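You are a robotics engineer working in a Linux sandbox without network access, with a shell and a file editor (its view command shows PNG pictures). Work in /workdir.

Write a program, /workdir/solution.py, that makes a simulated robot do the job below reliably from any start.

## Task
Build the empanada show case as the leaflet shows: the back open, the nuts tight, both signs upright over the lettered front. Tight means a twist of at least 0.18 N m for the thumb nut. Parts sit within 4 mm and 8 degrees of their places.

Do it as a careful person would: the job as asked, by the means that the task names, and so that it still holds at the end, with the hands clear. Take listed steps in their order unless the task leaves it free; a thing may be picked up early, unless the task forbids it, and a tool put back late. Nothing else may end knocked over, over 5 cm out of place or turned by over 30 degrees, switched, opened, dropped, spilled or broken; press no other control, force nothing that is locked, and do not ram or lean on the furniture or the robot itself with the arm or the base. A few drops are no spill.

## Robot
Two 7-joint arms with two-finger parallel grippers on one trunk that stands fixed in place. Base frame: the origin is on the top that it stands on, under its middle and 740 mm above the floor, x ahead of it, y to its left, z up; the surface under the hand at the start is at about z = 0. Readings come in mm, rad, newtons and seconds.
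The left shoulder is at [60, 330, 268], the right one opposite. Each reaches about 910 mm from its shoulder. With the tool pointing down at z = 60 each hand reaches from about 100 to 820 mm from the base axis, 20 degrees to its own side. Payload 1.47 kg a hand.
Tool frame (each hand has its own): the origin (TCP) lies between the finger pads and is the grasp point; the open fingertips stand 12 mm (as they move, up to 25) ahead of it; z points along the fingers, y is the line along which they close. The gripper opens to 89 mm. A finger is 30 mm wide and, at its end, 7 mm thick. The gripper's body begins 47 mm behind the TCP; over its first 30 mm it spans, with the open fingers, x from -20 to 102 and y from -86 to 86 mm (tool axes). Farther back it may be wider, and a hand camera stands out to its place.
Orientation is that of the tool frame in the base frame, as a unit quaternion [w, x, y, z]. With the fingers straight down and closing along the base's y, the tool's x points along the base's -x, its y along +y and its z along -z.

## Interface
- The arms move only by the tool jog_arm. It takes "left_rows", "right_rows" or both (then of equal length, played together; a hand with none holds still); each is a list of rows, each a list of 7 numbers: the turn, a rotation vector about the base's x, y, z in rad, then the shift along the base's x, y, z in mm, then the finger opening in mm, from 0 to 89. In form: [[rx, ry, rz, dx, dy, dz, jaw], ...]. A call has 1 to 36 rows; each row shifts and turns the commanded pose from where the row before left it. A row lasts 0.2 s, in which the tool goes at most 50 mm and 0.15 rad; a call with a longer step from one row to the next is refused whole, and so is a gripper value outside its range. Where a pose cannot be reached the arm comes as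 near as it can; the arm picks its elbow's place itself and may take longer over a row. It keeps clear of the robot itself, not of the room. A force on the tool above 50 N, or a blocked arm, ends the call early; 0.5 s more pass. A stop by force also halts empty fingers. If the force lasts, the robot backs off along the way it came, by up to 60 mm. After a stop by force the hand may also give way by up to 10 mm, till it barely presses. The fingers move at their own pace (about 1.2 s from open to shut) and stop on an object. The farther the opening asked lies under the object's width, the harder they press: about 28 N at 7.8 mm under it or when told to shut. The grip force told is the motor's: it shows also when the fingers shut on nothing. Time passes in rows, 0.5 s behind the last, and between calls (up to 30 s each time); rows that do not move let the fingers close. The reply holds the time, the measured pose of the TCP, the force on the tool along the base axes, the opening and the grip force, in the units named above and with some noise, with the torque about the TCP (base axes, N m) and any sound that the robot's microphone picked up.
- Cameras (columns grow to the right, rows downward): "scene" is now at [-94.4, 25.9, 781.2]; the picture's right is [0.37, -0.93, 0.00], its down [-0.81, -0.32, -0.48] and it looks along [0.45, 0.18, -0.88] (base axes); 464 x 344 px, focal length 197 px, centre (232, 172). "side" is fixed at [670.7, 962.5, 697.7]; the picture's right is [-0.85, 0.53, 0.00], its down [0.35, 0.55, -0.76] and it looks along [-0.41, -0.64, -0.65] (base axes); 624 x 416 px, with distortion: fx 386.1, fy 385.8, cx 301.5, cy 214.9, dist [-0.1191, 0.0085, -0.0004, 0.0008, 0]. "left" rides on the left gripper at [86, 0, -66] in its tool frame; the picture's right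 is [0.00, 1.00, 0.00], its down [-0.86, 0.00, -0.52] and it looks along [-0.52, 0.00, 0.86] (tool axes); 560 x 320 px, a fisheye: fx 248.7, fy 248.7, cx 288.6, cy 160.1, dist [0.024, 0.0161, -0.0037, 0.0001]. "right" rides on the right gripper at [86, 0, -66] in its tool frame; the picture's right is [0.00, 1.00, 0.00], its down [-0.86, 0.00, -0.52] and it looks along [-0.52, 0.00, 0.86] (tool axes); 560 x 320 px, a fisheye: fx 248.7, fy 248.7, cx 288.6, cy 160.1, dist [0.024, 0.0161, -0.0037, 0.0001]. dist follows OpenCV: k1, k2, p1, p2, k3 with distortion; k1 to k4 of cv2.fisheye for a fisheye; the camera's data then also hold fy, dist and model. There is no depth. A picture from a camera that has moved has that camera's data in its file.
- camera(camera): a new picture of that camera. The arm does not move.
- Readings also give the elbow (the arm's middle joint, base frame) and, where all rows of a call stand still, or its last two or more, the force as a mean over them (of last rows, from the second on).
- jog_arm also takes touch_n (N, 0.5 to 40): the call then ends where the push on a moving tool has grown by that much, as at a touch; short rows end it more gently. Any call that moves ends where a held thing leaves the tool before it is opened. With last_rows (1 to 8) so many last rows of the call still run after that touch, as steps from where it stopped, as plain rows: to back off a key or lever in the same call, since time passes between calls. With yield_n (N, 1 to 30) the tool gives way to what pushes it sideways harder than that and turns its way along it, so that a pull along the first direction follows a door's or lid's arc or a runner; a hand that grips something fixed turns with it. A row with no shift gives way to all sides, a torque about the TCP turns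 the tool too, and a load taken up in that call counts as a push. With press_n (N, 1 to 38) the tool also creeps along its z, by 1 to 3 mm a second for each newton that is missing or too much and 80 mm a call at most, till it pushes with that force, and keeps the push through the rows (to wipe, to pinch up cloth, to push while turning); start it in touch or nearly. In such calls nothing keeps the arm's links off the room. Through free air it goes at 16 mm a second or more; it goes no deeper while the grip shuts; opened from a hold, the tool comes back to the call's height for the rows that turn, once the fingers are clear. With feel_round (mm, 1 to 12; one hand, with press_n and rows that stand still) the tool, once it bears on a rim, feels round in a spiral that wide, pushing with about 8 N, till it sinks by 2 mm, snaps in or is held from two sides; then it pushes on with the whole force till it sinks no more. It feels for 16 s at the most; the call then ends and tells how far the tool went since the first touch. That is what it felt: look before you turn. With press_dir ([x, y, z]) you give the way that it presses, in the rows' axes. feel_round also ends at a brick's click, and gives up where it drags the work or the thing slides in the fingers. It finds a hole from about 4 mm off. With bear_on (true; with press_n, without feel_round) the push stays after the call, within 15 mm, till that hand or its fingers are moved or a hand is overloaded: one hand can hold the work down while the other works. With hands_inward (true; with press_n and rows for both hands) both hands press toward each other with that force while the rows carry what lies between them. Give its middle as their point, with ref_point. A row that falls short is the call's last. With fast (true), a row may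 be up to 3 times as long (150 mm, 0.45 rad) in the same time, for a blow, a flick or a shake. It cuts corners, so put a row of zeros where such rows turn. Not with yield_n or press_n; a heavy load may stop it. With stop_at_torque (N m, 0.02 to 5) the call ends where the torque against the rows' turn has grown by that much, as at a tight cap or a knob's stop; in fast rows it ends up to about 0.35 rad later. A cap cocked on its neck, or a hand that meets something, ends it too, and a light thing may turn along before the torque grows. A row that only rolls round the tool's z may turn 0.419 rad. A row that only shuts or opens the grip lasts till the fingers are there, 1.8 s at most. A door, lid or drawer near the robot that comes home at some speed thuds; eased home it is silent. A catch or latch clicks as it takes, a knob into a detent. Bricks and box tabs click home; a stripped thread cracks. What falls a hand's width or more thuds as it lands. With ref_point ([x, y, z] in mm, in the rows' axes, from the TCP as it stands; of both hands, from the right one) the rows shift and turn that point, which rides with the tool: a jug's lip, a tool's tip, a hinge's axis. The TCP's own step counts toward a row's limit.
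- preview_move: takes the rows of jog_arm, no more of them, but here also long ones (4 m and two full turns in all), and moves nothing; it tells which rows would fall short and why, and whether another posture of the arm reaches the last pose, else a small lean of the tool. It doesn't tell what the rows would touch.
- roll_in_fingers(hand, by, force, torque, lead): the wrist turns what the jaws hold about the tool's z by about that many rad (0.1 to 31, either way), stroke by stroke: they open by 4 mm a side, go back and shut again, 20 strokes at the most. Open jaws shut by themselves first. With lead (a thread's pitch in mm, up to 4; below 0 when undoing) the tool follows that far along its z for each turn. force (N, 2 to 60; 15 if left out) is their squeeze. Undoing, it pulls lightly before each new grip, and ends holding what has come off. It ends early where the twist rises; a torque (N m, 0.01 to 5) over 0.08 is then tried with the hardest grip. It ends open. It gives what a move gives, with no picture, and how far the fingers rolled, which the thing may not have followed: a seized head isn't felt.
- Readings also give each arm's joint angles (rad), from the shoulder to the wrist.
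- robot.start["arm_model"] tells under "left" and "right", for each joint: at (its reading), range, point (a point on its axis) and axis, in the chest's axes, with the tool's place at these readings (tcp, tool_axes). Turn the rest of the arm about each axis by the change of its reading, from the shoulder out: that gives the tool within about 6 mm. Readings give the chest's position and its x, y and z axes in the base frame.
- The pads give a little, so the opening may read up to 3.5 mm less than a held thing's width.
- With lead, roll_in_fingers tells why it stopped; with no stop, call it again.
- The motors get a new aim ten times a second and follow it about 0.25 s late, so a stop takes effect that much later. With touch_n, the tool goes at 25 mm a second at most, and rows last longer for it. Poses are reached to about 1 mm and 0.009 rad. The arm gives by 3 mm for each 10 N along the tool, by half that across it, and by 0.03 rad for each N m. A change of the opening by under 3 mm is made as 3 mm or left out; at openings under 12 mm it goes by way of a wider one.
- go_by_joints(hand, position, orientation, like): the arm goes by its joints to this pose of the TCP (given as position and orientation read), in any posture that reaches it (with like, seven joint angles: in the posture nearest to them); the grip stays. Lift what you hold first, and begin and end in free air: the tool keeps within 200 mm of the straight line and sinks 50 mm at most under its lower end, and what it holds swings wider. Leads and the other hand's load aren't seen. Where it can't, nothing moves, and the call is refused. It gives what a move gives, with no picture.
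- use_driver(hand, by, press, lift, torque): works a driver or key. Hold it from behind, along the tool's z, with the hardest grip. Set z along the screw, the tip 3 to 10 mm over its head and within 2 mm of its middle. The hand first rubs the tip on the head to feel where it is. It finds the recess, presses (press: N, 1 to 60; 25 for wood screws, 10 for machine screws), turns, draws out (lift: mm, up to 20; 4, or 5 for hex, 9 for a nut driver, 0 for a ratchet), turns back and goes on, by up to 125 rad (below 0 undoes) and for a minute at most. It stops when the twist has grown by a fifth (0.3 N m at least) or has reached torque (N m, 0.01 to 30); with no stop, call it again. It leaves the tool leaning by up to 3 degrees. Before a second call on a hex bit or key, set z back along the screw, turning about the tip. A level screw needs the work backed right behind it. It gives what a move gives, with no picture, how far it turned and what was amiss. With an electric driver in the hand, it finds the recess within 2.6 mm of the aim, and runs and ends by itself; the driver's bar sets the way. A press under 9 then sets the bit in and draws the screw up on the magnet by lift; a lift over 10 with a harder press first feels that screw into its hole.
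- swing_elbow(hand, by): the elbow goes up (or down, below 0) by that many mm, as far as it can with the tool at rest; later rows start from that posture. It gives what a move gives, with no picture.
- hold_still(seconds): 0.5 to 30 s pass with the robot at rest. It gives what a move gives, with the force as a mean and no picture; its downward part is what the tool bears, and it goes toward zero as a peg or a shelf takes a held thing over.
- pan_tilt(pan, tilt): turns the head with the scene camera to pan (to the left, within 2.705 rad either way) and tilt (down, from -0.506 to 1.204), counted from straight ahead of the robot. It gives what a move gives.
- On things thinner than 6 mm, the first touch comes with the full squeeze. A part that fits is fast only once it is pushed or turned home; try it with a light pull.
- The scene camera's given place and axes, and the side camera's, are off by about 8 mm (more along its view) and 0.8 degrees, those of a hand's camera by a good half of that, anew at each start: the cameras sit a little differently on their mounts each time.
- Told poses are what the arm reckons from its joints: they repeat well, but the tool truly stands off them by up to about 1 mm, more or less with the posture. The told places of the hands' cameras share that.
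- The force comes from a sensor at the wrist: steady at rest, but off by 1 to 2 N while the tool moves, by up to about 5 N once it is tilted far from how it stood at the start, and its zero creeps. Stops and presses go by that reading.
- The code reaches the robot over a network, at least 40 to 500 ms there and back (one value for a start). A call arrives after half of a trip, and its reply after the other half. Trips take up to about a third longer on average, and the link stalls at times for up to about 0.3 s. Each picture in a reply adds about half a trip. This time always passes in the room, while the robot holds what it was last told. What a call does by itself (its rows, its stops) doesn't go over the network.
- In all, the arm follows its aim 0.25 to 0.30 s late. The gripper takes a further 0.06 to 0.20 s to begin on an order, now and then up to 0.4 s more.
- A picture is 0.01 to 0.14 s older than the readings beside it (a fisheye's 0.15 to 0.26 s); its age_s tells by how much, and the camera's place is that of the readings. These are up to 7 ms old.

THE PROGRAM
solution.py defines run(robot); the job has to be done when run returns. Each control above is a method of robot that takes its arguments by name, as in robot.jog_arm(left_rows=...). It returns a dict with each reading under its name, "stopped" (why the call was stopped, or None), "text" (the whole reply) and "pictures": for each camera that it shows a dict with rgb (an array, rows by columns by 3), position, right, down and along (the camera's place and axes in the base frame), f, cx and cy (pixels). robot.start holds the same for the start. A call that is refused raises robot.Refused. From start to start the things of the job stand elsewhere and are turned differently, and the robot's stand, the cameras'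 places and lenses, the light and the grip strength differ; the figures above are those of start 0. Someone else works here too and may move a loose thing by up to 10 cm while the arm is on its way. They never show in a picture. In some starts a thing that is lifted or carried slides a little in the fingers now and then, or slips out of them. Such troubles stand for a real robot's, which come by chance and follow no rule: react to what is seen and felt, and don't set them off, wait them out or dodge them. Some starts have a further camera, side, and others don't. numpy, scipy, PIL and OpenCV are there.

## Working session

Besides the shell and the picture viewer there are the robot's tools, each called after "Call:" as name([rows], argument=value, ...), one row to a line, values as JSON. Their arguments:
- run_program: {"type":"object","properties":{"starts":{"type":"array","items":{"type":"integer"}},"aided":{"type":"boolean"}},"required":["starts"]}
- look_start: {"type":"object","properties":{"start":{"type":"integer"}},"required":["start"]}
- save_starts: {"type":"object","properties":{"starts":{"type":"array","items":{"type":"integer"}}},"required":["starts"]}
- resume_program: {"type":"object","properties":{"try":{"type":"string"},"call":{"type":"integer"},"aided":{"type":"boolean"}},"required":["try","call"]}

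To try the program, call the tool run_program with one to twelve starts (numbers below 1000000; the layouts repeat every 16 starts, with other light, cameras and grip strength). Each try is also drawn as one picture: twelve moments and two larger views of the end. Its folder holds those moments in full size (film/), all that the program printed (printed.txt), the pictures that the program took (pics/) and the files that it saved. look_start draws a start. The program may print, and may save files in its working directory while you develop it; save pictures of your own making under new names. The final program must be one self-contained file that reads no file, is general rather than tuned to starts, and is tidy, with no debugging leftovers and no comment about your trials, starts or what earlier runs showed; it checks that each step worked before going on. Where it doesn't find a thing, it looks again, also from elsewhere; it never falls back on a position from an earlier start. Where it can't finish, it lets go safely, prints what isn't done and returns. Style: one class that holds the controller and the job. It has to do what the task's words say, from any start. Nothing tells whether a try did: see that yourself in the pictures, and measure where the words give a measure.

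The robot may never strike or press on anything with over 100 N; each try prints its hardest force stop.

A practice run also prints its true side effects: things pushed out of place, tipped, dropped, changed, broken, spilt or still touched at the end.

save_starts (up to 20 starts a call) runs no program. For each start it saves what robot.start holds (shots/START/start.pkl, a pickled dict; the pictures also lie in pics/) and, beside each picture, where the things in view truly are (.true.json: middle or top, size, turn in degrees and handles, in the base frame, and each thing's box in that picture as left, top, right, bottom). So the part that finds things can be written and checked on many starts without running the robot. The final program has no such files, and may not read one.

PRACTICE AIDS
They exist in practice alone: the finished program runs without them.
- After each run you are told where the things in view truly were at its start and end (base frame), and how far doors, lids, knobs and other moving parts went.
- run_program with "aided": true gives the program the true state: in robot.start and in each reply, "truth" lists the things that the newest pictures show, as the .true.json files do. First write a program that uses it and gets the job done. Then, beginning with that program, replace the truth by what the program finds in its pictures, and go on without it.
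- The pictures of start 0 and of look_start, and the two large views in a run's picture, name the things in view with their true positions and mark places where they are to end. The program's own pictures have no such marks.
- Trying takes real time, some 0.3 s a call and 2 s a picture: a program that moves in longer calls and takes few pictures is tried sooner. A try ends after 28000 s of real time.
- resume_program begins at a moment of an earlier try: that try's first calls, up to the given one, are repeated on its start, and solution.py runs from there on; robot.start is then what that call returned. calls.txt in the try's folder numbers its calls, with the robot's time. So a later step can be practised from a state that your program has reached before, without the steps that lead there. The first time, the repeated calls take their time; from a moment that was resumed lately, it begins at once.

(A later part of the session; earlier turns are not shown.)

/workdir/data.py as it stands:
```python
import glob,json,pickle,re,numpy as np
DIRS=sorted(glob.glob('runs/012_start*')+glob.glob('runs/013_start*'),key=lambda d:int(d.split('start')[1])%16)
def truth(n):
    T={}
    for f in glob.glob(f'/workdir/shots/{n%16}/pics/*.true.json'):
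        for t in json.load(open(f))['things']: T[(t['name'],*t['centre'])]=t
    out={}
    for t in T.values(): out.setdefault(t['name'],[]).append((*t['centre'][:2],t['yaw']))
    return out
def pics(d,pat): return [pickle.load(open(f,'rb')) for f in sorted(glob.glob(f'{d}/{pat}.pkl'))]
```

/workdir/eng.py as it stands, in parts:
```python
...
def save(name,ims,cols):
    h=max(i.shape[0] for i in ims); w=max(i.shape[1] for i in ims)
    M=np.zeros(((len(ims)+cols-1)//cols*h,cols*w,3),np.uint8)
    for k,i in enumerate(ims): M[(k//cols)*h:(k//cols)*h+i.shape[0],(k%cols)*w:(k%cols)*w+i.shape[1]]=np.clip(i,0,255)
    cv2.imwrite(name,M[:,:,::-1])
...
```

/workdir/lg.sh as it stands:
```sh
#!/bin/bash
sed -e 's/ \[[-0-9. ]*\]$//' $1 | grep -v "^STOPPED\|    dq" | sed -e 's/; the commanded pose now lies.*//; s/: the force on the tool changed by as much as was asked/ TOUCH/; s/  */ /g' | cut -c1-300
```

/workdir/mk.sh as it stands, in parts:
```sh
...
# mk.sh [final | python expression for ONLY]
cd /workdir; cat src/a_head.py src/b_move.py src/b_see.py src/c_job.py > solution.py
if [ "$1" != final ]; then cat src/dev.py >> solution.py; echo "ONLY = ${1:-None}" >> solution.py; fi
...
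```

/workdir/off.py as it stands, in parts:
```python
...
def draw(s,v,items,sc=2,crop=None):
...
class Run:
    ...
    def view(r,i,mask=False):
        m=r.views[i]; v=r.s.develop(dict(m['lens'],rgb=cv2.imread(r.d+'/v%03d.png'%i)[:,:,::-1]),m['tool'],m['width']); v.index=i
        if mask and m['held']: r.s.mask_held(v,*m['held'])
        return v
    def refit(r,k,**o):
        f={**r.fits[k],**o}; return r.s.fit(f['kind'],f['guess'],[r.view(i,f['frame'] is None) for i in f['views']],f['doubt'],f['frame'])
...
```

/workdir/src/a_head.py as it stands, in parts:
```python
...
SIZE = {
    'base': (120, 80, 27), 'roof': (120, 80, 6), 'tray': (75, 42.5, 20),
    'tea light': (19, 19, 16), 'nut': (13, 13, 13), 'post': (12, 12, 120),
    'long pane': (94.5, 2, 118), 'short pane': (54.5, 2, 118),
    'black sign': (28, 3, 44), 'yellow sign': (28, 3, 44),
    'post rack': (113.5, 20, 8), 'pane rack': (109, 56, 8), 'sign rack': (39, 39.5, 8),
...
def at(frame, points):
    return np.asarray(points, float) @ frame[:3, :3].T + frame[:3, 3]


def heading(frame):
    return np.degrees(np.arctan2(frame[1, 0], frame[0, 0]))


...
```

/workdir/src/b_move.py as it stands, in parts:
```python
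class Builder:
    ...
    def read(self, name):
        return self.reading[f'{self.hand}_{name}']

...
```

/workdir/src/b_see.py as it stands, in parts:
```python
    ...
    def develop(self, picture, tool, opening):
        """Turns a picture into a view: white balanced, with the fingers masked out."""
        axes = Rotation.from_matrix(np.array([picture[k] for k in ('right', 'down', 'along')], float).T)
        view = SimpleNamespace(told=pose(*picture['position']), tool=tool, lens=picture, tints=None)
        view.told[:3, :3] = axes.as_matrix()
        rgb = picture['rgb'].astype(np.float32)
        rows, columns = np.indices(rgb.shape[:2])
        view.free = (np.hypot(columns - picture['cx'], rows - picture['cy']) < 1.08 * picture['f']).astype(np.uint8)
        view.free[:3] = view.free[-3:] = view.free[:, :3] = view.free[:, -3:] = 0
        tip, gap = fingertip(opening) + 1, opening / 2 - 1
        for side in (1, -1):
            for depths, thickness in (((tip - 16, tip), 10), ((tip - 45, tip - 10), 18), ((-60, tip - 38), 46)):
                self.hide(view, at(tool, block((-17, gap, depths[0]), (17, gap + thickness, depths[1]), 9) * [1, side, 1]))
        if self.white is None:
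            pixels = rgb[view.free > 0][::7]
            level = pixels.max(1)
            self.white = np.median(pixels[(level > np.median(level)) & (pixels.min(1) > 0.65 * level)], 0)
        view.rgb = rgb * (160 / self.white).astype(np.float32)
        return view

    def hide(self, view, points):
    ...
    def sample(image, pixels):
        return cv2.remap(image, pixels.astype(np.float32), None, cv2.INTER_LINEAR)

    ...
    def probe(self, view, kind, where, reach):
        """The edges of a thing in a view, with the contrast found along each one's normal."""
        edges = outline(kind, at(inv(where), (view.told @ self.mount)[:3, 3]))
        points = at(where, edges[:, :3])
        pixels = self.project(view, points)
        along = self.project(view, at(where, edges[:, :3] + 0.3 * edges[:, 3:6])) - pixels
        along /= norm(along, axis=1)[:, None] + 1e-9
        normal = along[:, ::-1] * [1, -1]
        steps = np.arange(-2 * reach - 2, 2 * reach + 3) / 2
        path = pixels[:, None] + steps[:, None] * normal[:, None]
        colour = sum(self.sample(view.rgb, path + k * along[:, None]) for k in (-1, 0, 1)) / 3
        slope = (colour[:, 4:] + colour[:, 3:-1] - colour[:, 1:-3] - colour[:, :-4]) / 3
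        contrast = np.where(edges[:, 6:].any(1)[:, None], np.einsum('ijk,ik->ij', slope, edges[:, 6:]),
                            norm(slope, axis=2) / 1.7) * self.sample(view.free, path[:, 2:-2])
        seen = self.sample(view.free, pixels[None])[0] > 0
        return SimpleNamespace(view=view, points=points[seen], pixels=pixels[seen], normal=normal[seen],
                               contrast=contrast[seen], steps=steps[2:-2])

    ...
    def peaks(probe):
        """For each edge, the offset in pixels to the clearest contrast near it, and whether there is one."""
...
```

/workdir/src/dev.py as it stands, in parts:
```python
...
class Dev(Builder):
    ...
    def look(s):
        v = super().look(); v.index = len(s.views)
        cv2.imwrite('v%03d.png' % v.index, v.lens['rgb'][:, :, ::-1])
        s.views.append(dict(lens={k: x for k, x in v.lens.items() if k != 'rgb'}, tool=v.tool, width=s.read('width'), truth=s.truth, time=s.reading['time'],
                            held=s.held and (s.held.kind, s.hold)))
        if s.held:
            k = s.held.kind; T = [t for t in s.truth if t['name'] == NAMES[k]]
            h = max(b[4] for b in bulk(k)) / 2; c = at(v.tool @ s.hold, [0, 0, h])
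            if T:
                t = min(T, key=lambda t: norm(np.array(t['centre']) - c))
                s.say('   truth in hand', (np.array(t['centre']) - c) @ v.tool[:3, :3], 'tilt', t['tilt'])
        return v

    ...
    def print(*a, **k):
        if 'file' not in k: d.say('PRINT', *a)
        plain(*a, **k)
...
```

View /workdir/v/a.png

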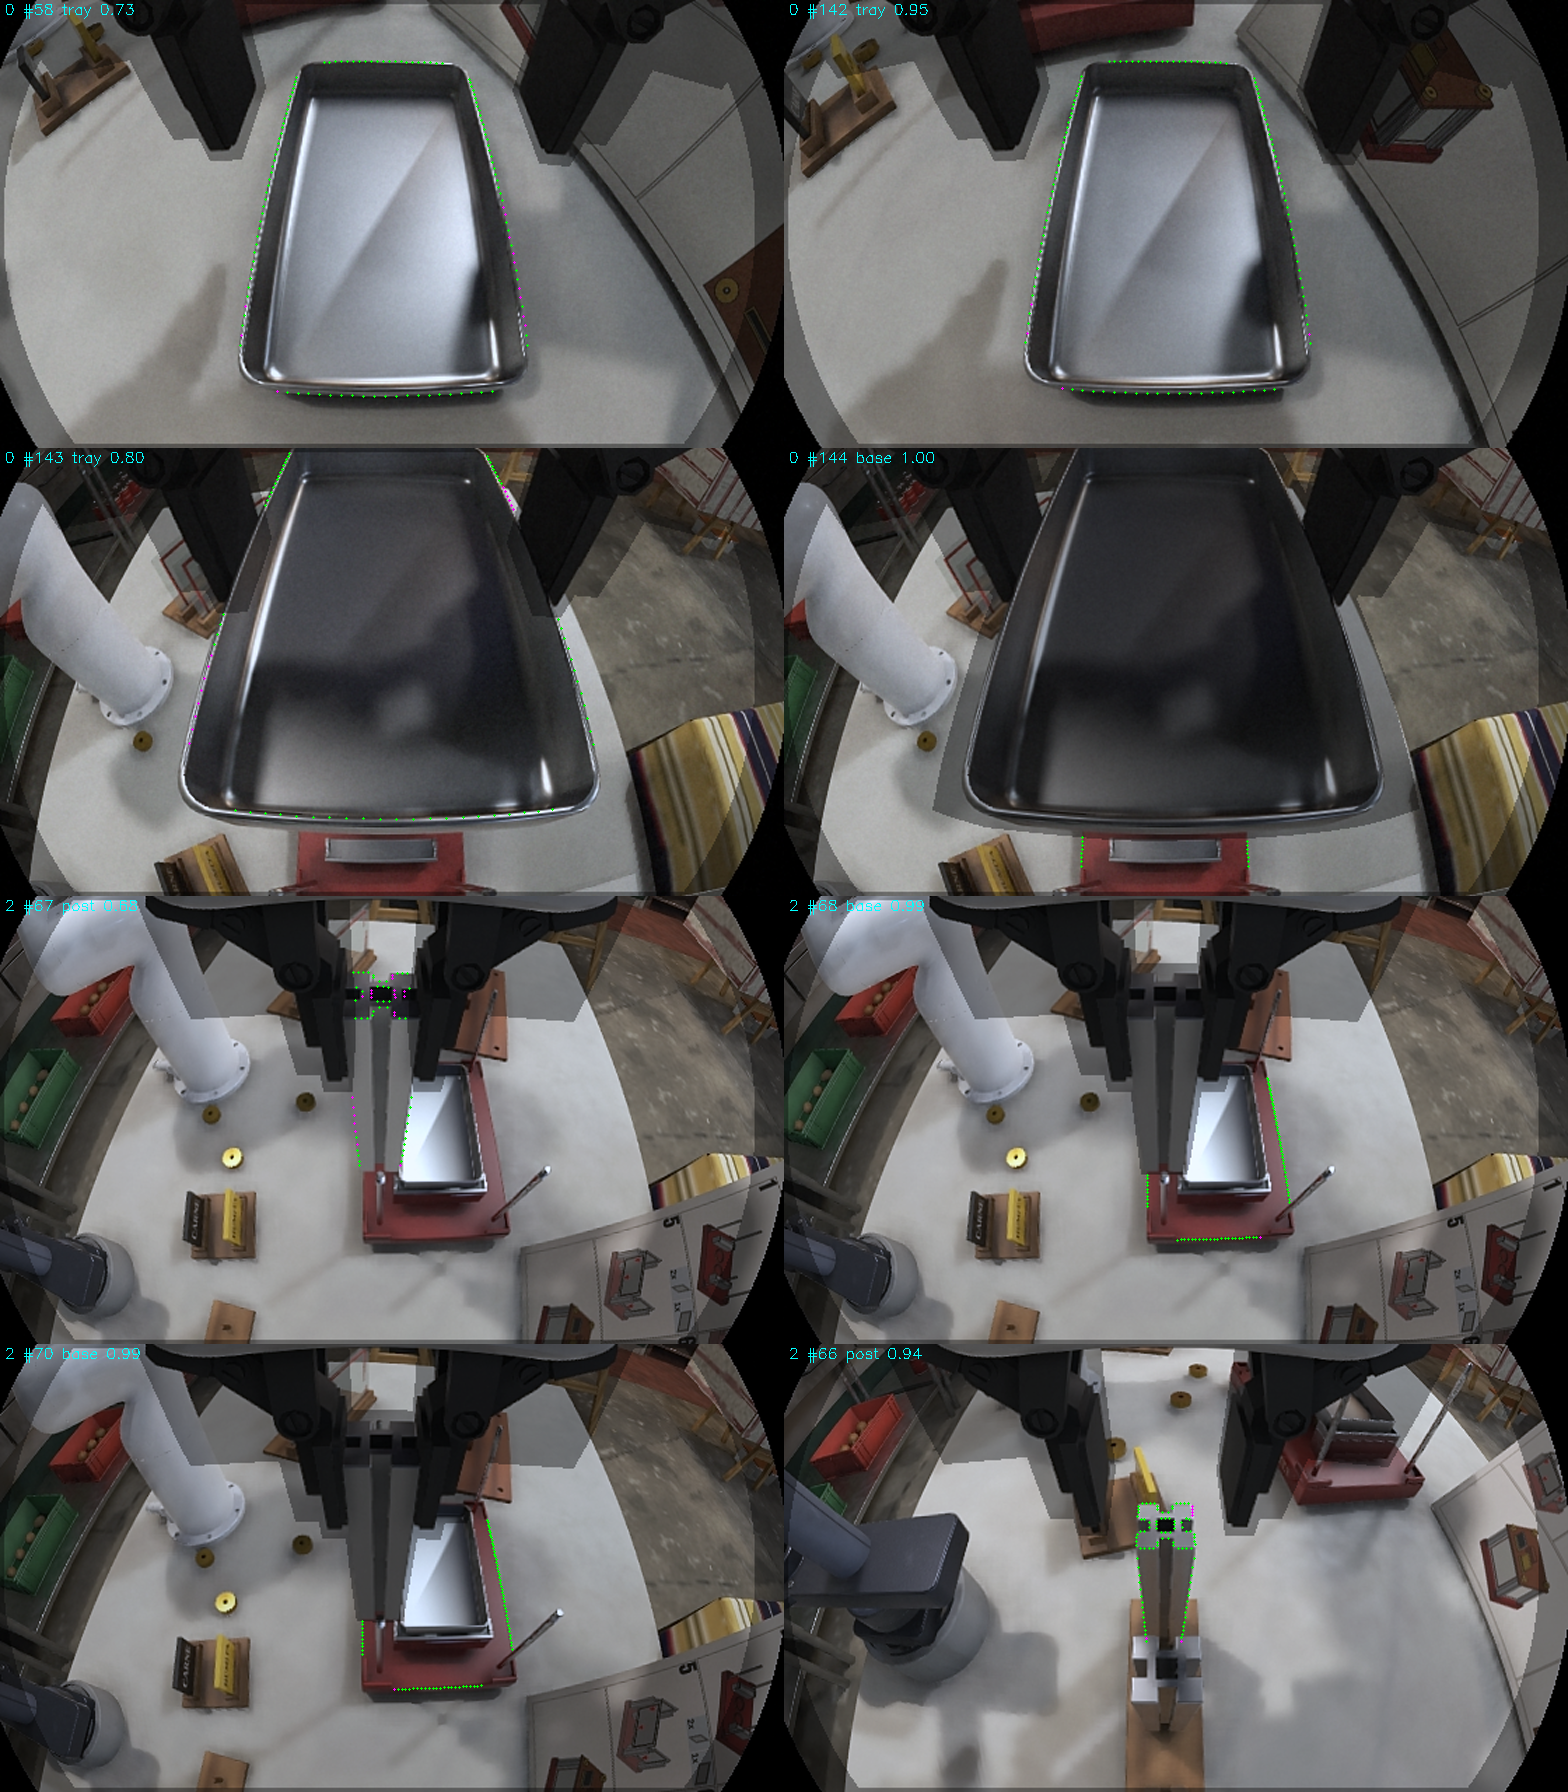

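```bash
cd /workdir && python3 - <<'E'
s=open('src/b_see.py').read()
s=s.replace("        view.rgb = rgb * (160 / self.white).astype(np.float32)\n","        view.rgb = rgb * (160 / self.white).astype(np.float32)\n        view.tone = 200 * np.log(view.rgb + 40)\n")
s=s.replace("colour = sum(self.sample(view.rgb,","colour = sum(self.sample(view.tone,")
open('src/b_see.py','w').write(s)
E
cat >> off.py <<'E'
def terr(r,f,w):
    from types import SimpleNamespace as N
    NAMES = {'roof': 'show case roof', 'tray': 'warming tray', 'tea light': 'tea light', 'nut': 'thumb nut', 'post': 'slotted post','base': 'show case base', 'black sign': 'black flavour sign', 'yellow sign': 'yellow flavour sign','long pane': 'long pane', 'short pane': 'short pane'}
    T=[t for i in f['views'] for t in r.views[i]['truth'] if t['name']==NAMES.get(f['kind'])]
    if not T: return None
    t=min(T,key=lambda t:norm(t['centre'][:2]-w[:2,3])); return np.r_[w[:2,3]-t['centre'][:2],(heading(w)-t['yaw']+45)%90-45]
def resid(r,k,w=None):
    f=r.fits[k]; w=r.refit(k)[0] if w is None else w; out=[]
    for i in f['views']:
        p=r.s.probe(r.view(i,f['frame'] is None),f['kind'],w,3); o,fo=r.s.peaks(p)
        if len(o): out.append(np.c_[at(inv(w),p.points),o,fo,p.contrast.max(1),norm(p.points-p.view.told[:3,3],axis=1)/250])
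    return np.vstack(out)
E
cat > t.py <<'E'
from off import *
R=[Run('014_start%d'%n) for n in range(4)]
for r in R:
    print(r.d[-6:],end=' ')
    for k,f in enumerate(r.fits):
        if f['kind']=='base' and len(f['views'])==1:
            w,q=r.refit(k); print('#%d %.2f'%(k,q),terr(r,f,w).round(1),end=' ')
    print()
for kind in ('tray','base','roof'):
  for near in (1,0):
    A=[resid(r,k) for r in R for k,f in enumerate(r.fits) if f['kind']==kind and f['frame'] is None and (len(f['views'])==1)==near and f['q']>0.5]
    if not A: continue
    A=np.vstack(A); A=A[A[:,4]>0]; hx,hy,_=SIZE[kind]
    for nm,m in (('ends',abs(A[:,0])>hx-4),('sides',abs(A[:,1])>hy-4)):
        for lo,m2 in (('top',A[:,2]>SIZE[kind][2]/2),('foot',A[:,2]<=SIZE[kind][2]/2)):
            if (m&m2).sum(): print(kind,near,nm,lo,(m&m2).sum(),np.percentile((A[:,3]*A[:,6])[m&m2],[10,30,50,70,90]))
E
python3 t.py
```

```text
start0 #44 1.00 [-0.6  0.2  0.1] #46 0.87 [-0.6  2.6  0. ] #47 1.00 [-0.6 -0.   0.1] #52 1.00 [-0.6  0.1 -0.1] #54 0.95 [-1.2 -6.4  0.1] #55 1.00 [-0.5 -0.2  0.1] #144 1.00 [-0.4  0.3  0. ] #146 0.00 [-0.3  0.3  0.1] 
start1 #44 1.00 [-0.8 -1.7 -0.1] #46 0.84 [-0.9  1.7 -0.3] #47 1.00 [-0.8 -1.5 -0.1] #52 1.00 [-1.1  0.2 -0.2] #54 0.82 [-0.4 -0.3 -0.2] #55 1.00 [-1.1  0.2 -0.2] #60 0.91 [-1.6 -0.3 -0.4] #62 0.00 [-1.  -0.3 -0.4] 
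start2 #44 1.00 [ 0.2  0.5 -0. ] #46 0.95 [ 0.4 -1.2 -0.2] #47 1.00 [ 0.2  0.3 -0. ] #52 1.00 [0.1 0.6 0. ] #54 0.79 [ 0.1  1.3 -0. ] #55 1.00 [0.2 0.7 0.1] #60 1.00 [-0.5  0.7 -0. ] #62 1.00 [ 0.6  1.1 -0.1] #63 1.00 [-0.2  0.6  0.1] #68 0.99 [ 0.1  4.  -0. ] #70 0.99 [0.4 3.8 0.2] 
start3 #44 1.00 [-0.  -0.  -0.5] #46 0.43 [ 0.5  0.7 -0.5] #47 1.00 [-0.3 -0.1 -0.4] #95 1.00 [-0.8  0.2 -0.2] #97 0.40 [ 0.6  0.7 -0.2] #98 1.00 [-0.6  0.4 -0.2] #103 0.00 [-0.2  0.8 -0.4] 
tray 1 ends top 546 [-0.32  0.05  0.34  0.64  2.19]
tray 1 sides top 1087 [0.05 0.48 1.02 1.55 3.59]
tray 0 ends top 1658 [-0.4   0.81  1.73  3.08  4.34]
tray 0 sides top 3432 [0.1  0.95 1.4  1.96 3.35]
base 1 ends top 605 [-0.17 -0.03  0.06  0.2   0.64]
base 1 ends foot 72 [-0.66 -0.38 -0.24  0.03  0.42]
base 1 sides top 2112 [-0.51 -0.22 -0.05  0.14  0.44]
base 0 ends top 437 [-0.18  0.22  0.41  0.65  1.15]
base 0 ends foot 360 [0.59 0.96 1.3  1.82 2.83]
base 0 sides top 1299 [-0.25  0.22  0.46  0.71  1.14]
base 0 sides foot 273 [0.3  0.97 1.54 2.34 3.04]
roof 0 ends top 969 [-0.85 -0.38 -0.02  0.57  1.16]
roof 0 ends foot 998 [-0.51 -0.04  0.22  0.49  1.18]
roof 0 sides top 2096 [-0.59 -0.07  0.2   0.5   1.11]
roof 0 sides foot 625 [0.57 0.93 1.1  1.32 1.86]
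```

```bash
cd /workdir && cat > t.py <<'E'
from off import *
a=Run('014_start0'); b=Run('014_start2'); c=Run('014_start3')
def z(r,k,T,cx,cy,sc=5):
    f=r.fits[k]; v=r.view(f['views'][-1],True); v.rgb=v.rgb*1.4
    im=draw(r.s,v,[(f['kind'],T)],sc); return cv2.getRectSubPix(im,(800,420),(cx*sc,cy*sc))
Tb=b.fits[63]['where']; Ta=a.fits[47]['where']
save('v/a.png',[z(b,68,Tb,310,235),z(a,58,a.fits[58]['where'],320,260),draw(a.s,a.view(a.fits[54]['views'][0],True),[('base',Ta)],1.4),draw(c.s,c.view(c.fits[46]['views'][0],True),[('base',c.fits[47]['where'])],1.4)],2)
E
python3 t.py
```

```text
(no output)
```

View /workdir/v/a.png

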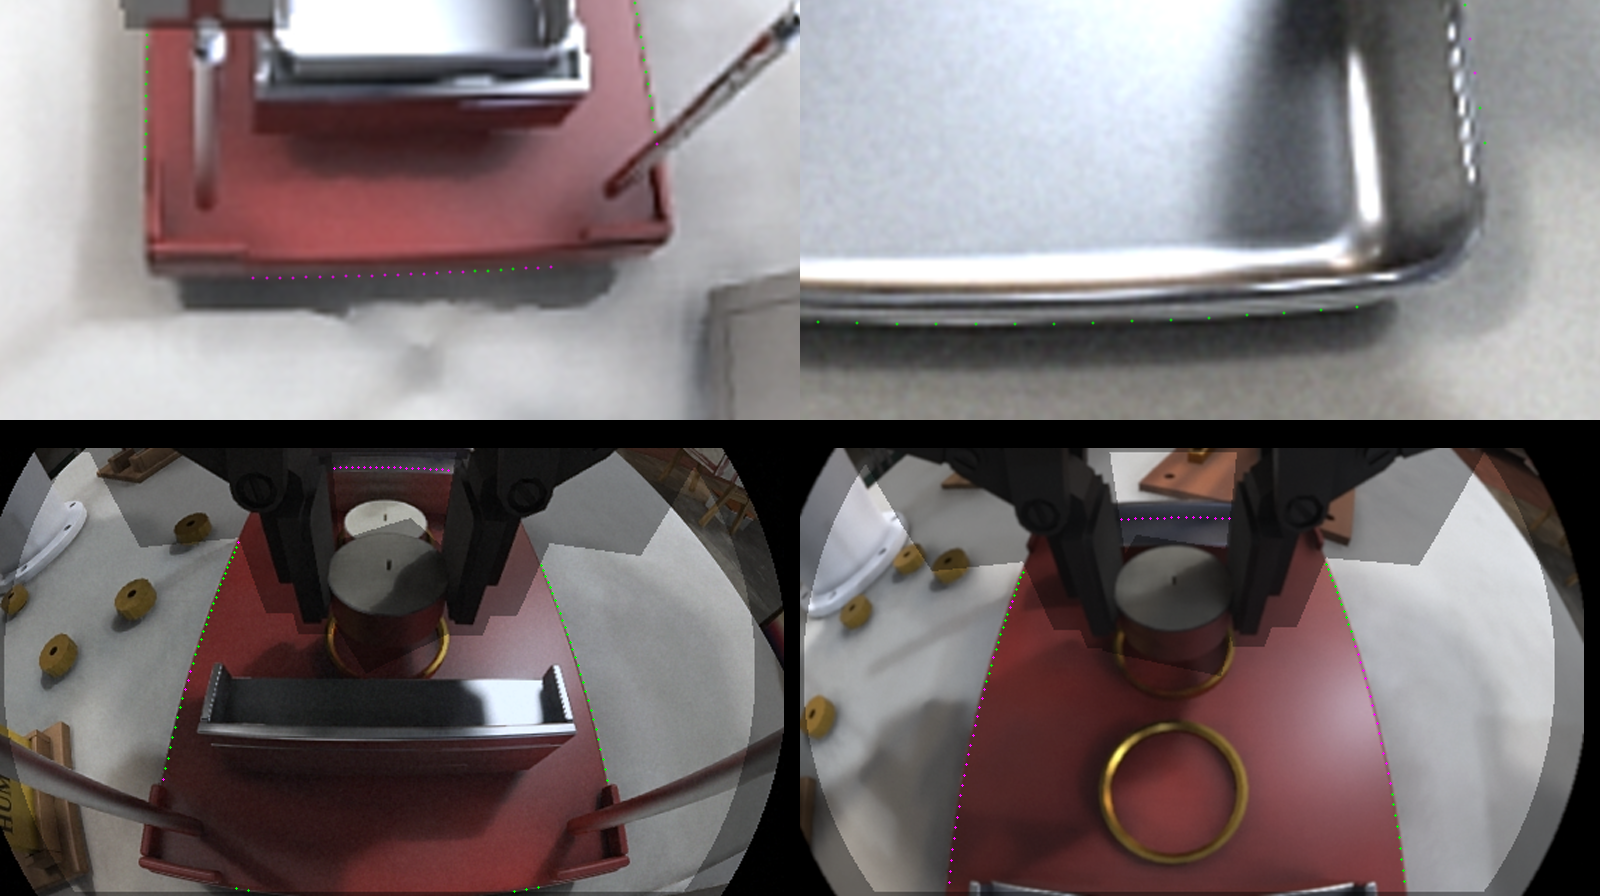

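```bash
cd /workdir && for n in 0 1 2 3; do echo start $n; ./lg runs/014_start$n/log.txt | grep "truth in\|HELD" | awk '{$1="";$0=$0}1' | sed 's/truth in hand//; s/fit#[0-9]*//; s/\[[0-9. ]*\] d//' | paste -sd' ' | sed 's/HELD/\n/g'; done; ./lg runs/014_start2/log.txt | awk '$1>193 && $1<213' | cut -c1-200; ./lg runs/014_start2/log.txt | grep feel_round
```

```text
start 0
  [-0.1 0.4 0.3] tilt 0   tea light v13 q0.76  [1.8 -2.1] 
   [-0.1 -0. -0. ] tilt 0   tea light v14 q0.74  [0.9 -0.3] 
   [-0.4 0.2 -0.2] tilt 0   tea light v18 q0.68  [-0.1 -0. ] 
   [-0.2 0.5 -0.2] tilt 0   tea light v19 q0.62  [0.5 -1. ] 
   [-0.1 -0.3 5.1] tilt 0   tray v41 q0.80  [-2.2 5.4 -0.5] 
   [-0.2 -0.2 5.6] tilt 0   tray v42 q0.74  [-2.6 4.7 -1.8] 

start 1
  [-0.8 0.5 0.2] tilt 0   tea light v13 q0.85  [-0.6 -0.2] 
   [-1. 0.1 0.4] tilt 0   tea light v14 q0.76  [-0.2 -0.2] 
   [1.1 0.3 0.1] tilt 0   tea light v18 q0.94  [-0.6 1. ] 
   [1. -0.5 1. ] tilt 0   tea light v19 q0.97  [0.8 0.2] 
   [2.2 0.4 7.3] tilt 0   tray v23 q0.68  [2.5 5.2 2.7] 
   [2.9 0.1 7.1] tilt 0   tray v24 q0.66  [-0.5 4.5 -4. ] 

start 2
  [1.4 -0.2 -0.6] tilt 0   tea light v13 q0.88  [-0.6 -0.3] 
   [0.8 0.3 -0.3] tilt 0   tea light v14 q0.81  [-2. 1.] 
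   [0.8 0.6 0.3] tilt 0   tea light v18 q0.83  [-0.4 0.1] 
   [0.7 0.1 -0.4] tilt 0   tea light v19 q0.77  [-0.8 0.2] 
   [-0.6 -0.3 0.2] tilt 0   tray v23 q0.83  [-0.4 1.1 0.5] 
   [0.2 0.3 0.5] tilt 0   tray v24 q0.91  [-0.5 0.8 -0. ] 
   [0.8 0.6 2.5] tilt 0   post v28 q0.68  [-1.6 2.4 -0.7] 
   [0.5 0.4 2. ] tilt 0   post v29 q0.78  [-1.4 2.7 -0.5] 

start 3
  [1.5 -0.2 0.1] tilt 0   tea light v13 q0.89  [-0.1 -0.6] 
   [0.9 0.5 0.1] tilt 0   tea light v14 q0.92  [0.3 -0.6] 
   [0.6 0.3 -0. ] tilt 0   tea light v27 q0.82  [0.5 -0.9] 
   [1. 0.7 -0.6] tilt 0   tea light v28 q0.73  [-0. -1.3] 
   [0.4 0.5 0.6] tilt 0   tray v32 q0.90  [-1.6 1.6 0.4] 

 197.2 jog_ 23 [390.3 235.6 315.3] case[0.6 -0.4] tw112 w 84.8 F [-0.1 -0.2 -1.7] T [0.02, -0.01, 0.02] 
 198.8 truth in hand [-0.6 -0.3 0.2] tilt 0
 198.8 fit#59 tray v23 q0.83 [390.2 235.2] d [-0.4 1.1 0.5] HELD 
 198.8 fit#60 base v23 q1.00 [390.1 236. ] d [0.1 -0.5 0.1] vs truth [0.1 1. ] 0.0 z0 tilt 0
 201.3 jog_ 6 [389.8 235.9 94.6] case[0.1 -0.3] tw112 w 84.8 F [-0.1 -0.3 -1.5] T [0.03, 0.0, 0.03] 
 202.5 truth in hand [0.2 0.3 0.5] tilt 0
 202.5 fit#61 tray v24 q0.91 [389.7 235.3] d [-0.5 0.8 -0. ] HELD 
 202.5 fit#62 base v24 q1.00 [390.6 236.1] d [-0. 0.6 -0.1] vs truth [0.6 1.1] -0.1 z0 tilt 0
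 204.1 jog_ 1 [390.4 235.2 94.1] case[0.8 -0.3] tw112 w 84.8 F [0.2 0.1 -1.6] T [-0.02, 0.03, 0.03] 
 206.9 jog_ 10 {'touch_n': 3} [390.5 236.1 71.5] case[-0. -0.1] tw112 w 84.8 F [0.4 -0.2 -0.3] T [-0.01, -0.03, 0.01] stopped in row 10: TOUCH
 208.2 jog_ 1 [390.5 236.1 71.6] case[-0. -0.1] tw112 w 88.8 F [0. -0.2 -0.1] T [0.03, 0.01, 0.02] 
 209.6 jog_ 3 [390.7 236.1 102.2] case[-0. 0.1] tw112 w 88.8 F [0.2 0. -0.1] T [-0.01, 0.03, 0.03] 
 211.7 jog_ 6 [390. 236.4 315.2] case[-0.4 -0.6] tw112 w 88.8 F [0.1 -0.1 -0.5] T [0.01, 0.02, 0.03] 
 212.9 fit#63 base v25 q1.00 [390. 235.7] d [0.3 -0.6 0. ] vs truth [0. 0.7] -0.1 z0 tilt 0
 212.9 fit#64 tray v25 q0.84 [390.3 236.7] d [-0.9 0.4 -0.2] vs truth [0.3 0.7] -0.3 z53 tilt 0
 212.9 ===== post [102. -62.]
 252.7 jog_ 3 {'press_n': 8, 'feel_round': 4} [340.2 128.1 203. ] case[105.7 -61.6] tw-48 w 24.0 F [0.3 -0.1 -1.3] T [0.01, 0.06, 0.03] the left tool went since the first touch: [0.4, -3.1, -80.3]
```

```bash
cd /workdir && ./lg runs/014_start1/log.txt | sed -n '/===== tray/,$p' | cut -c1-170 | head -24; grep -h "^ *[0-9.]* [lr] " runs/00[789]_start0/printed.txt | wc -l; ./lg.sh runs/009_start0/printed.txt | grep -A1 TOUCH | grep -v "^--" | cut -c1-120 | grep -v TEXT | head -30
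```

```text
 160.7 ===== tray [0. 0.]
 162.4 go_b [358.9 -124.2 314.3] tw145 w 57.7 F [-0.2 -0.3 -0.1] T [0.04, -0.03, 0.01]
 163.8 fit#57 tray v21 q0.60 [359.8 -122.3] d [0.3 0.2 0.1] vs truth [-1.2 -1.3] 0.9 z0 tilt 0
 166.1 jog_ 7 [360.1 -123.1 60.9] tw145 w 88.7 F [0.1 0.1 0.4] T [-0.02, 0.02, 0.0] 
 167.2 fit#58 tray v22 q0.91 [360.2 -122.4] d [-0. -0.3 -0.7] vs truth [-0.8 -1.4] 0.2 z0 tilt 0
 168.2 jog_ 1 [360. -122.8 60.9] tw145 w 88.7 F [-0.1 0.1 0. ] T [-0.01, 0.0, 0.01] 
 170.7 jog_ 9 {'touch_n': 5} [360.3 -123. 18.6] tw145 w 88.7 F [0. 0.1 0. ] T [-0.02, 0.01, 0.01] 
 171.9 jog_ 1 [360.3 -123.1 18.8] tw145 w 84.7 F [0.2 -0.1 0.2] T [-0.12, 0.01, 0.04] 
 173.4 jog_ 4 [360.7 -122.8 39.7] tw145 w 84.7 F [0. 0. -1.4] T [-0.01, 0.0, 0.0] 
 175.4 jog_ 7 [359.7 -122.4 314.2] tw145 w 84.7 F [0.1 0.3 -1.3] T [-0.03, 0.03, -0.01] 
 178.5 jog_ 11 [407.8 193.3 315. ] case[0.4 0.5] tw113 w 84.7 F [0. -0.1 -1.3] T [-0.01, 0.0, 0.01] 
 179.7 truth in hand [2.2 0.4 7.3] tilt 0
 179.7 fit#59 tray v23 q0.68 [407.6 195.3] d [2.5 5.2 2.7] HELD 
 179.7 fit#60 base v23 q0.91 [407. 193.7] d [-0. -0.4 -0.1] vs truth [-1. -0.3] -0.4 z0 tilt 0
 181.7 jog_ 6 [406.9 194.2 94.7] case[-0.5 -0.1] tw113 w 84.7 F [-0.1 0.1 -1.2] T [-0.02, 0.0, 0.0] 
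 182.8 truth in hand [2.9 0.1 7.1] tilt 0
 182.8 fit#61 tray v24 q0.66 [407. 193.6] d [-0.5 4.5 -4. ] HELD 
 182.8 fit#62 base v24 q0.00 [407. 193.7] d [0. 0. 0.] vs truth [-1. -0.3] -0.4 z0 tilt 0
 182.8 PRINT tray: the case is not where it was
 182.8 PRINT Traceback (most recent call last):
 File "solution.py", line 936, in build_in
 method(place)
 ~~~~~~^^^^^^^
 File "solution.py", line 848, in set_tray
172
 400.7 l [394.4 94.1 133. ] err [ 1.2 -0.6 6.3] [-0.23 0.01 0.11] F [-0.1, -0.4, 0.0] w 4.0
 454.3 l [405.7 297.7 133. ] err [ 0.5 -0.1 6.5] [ 0. 0. -0.01] F [-0.4, -0.4, 0.6] w 4.0
 507.1 l [338.1 199.4 133. ] err [0.6 0.5 6.4] [ 0.08 -0.08 0.12] F [-0.4, -0.3, 0.2] w 4.0
 548.2 l [400. 195.9 170. ] err [-0.4 -0.5 30.7] [-0.08 0.08 0.2 ] F [-0.2, -0.8, -2.2] w 20.0
```

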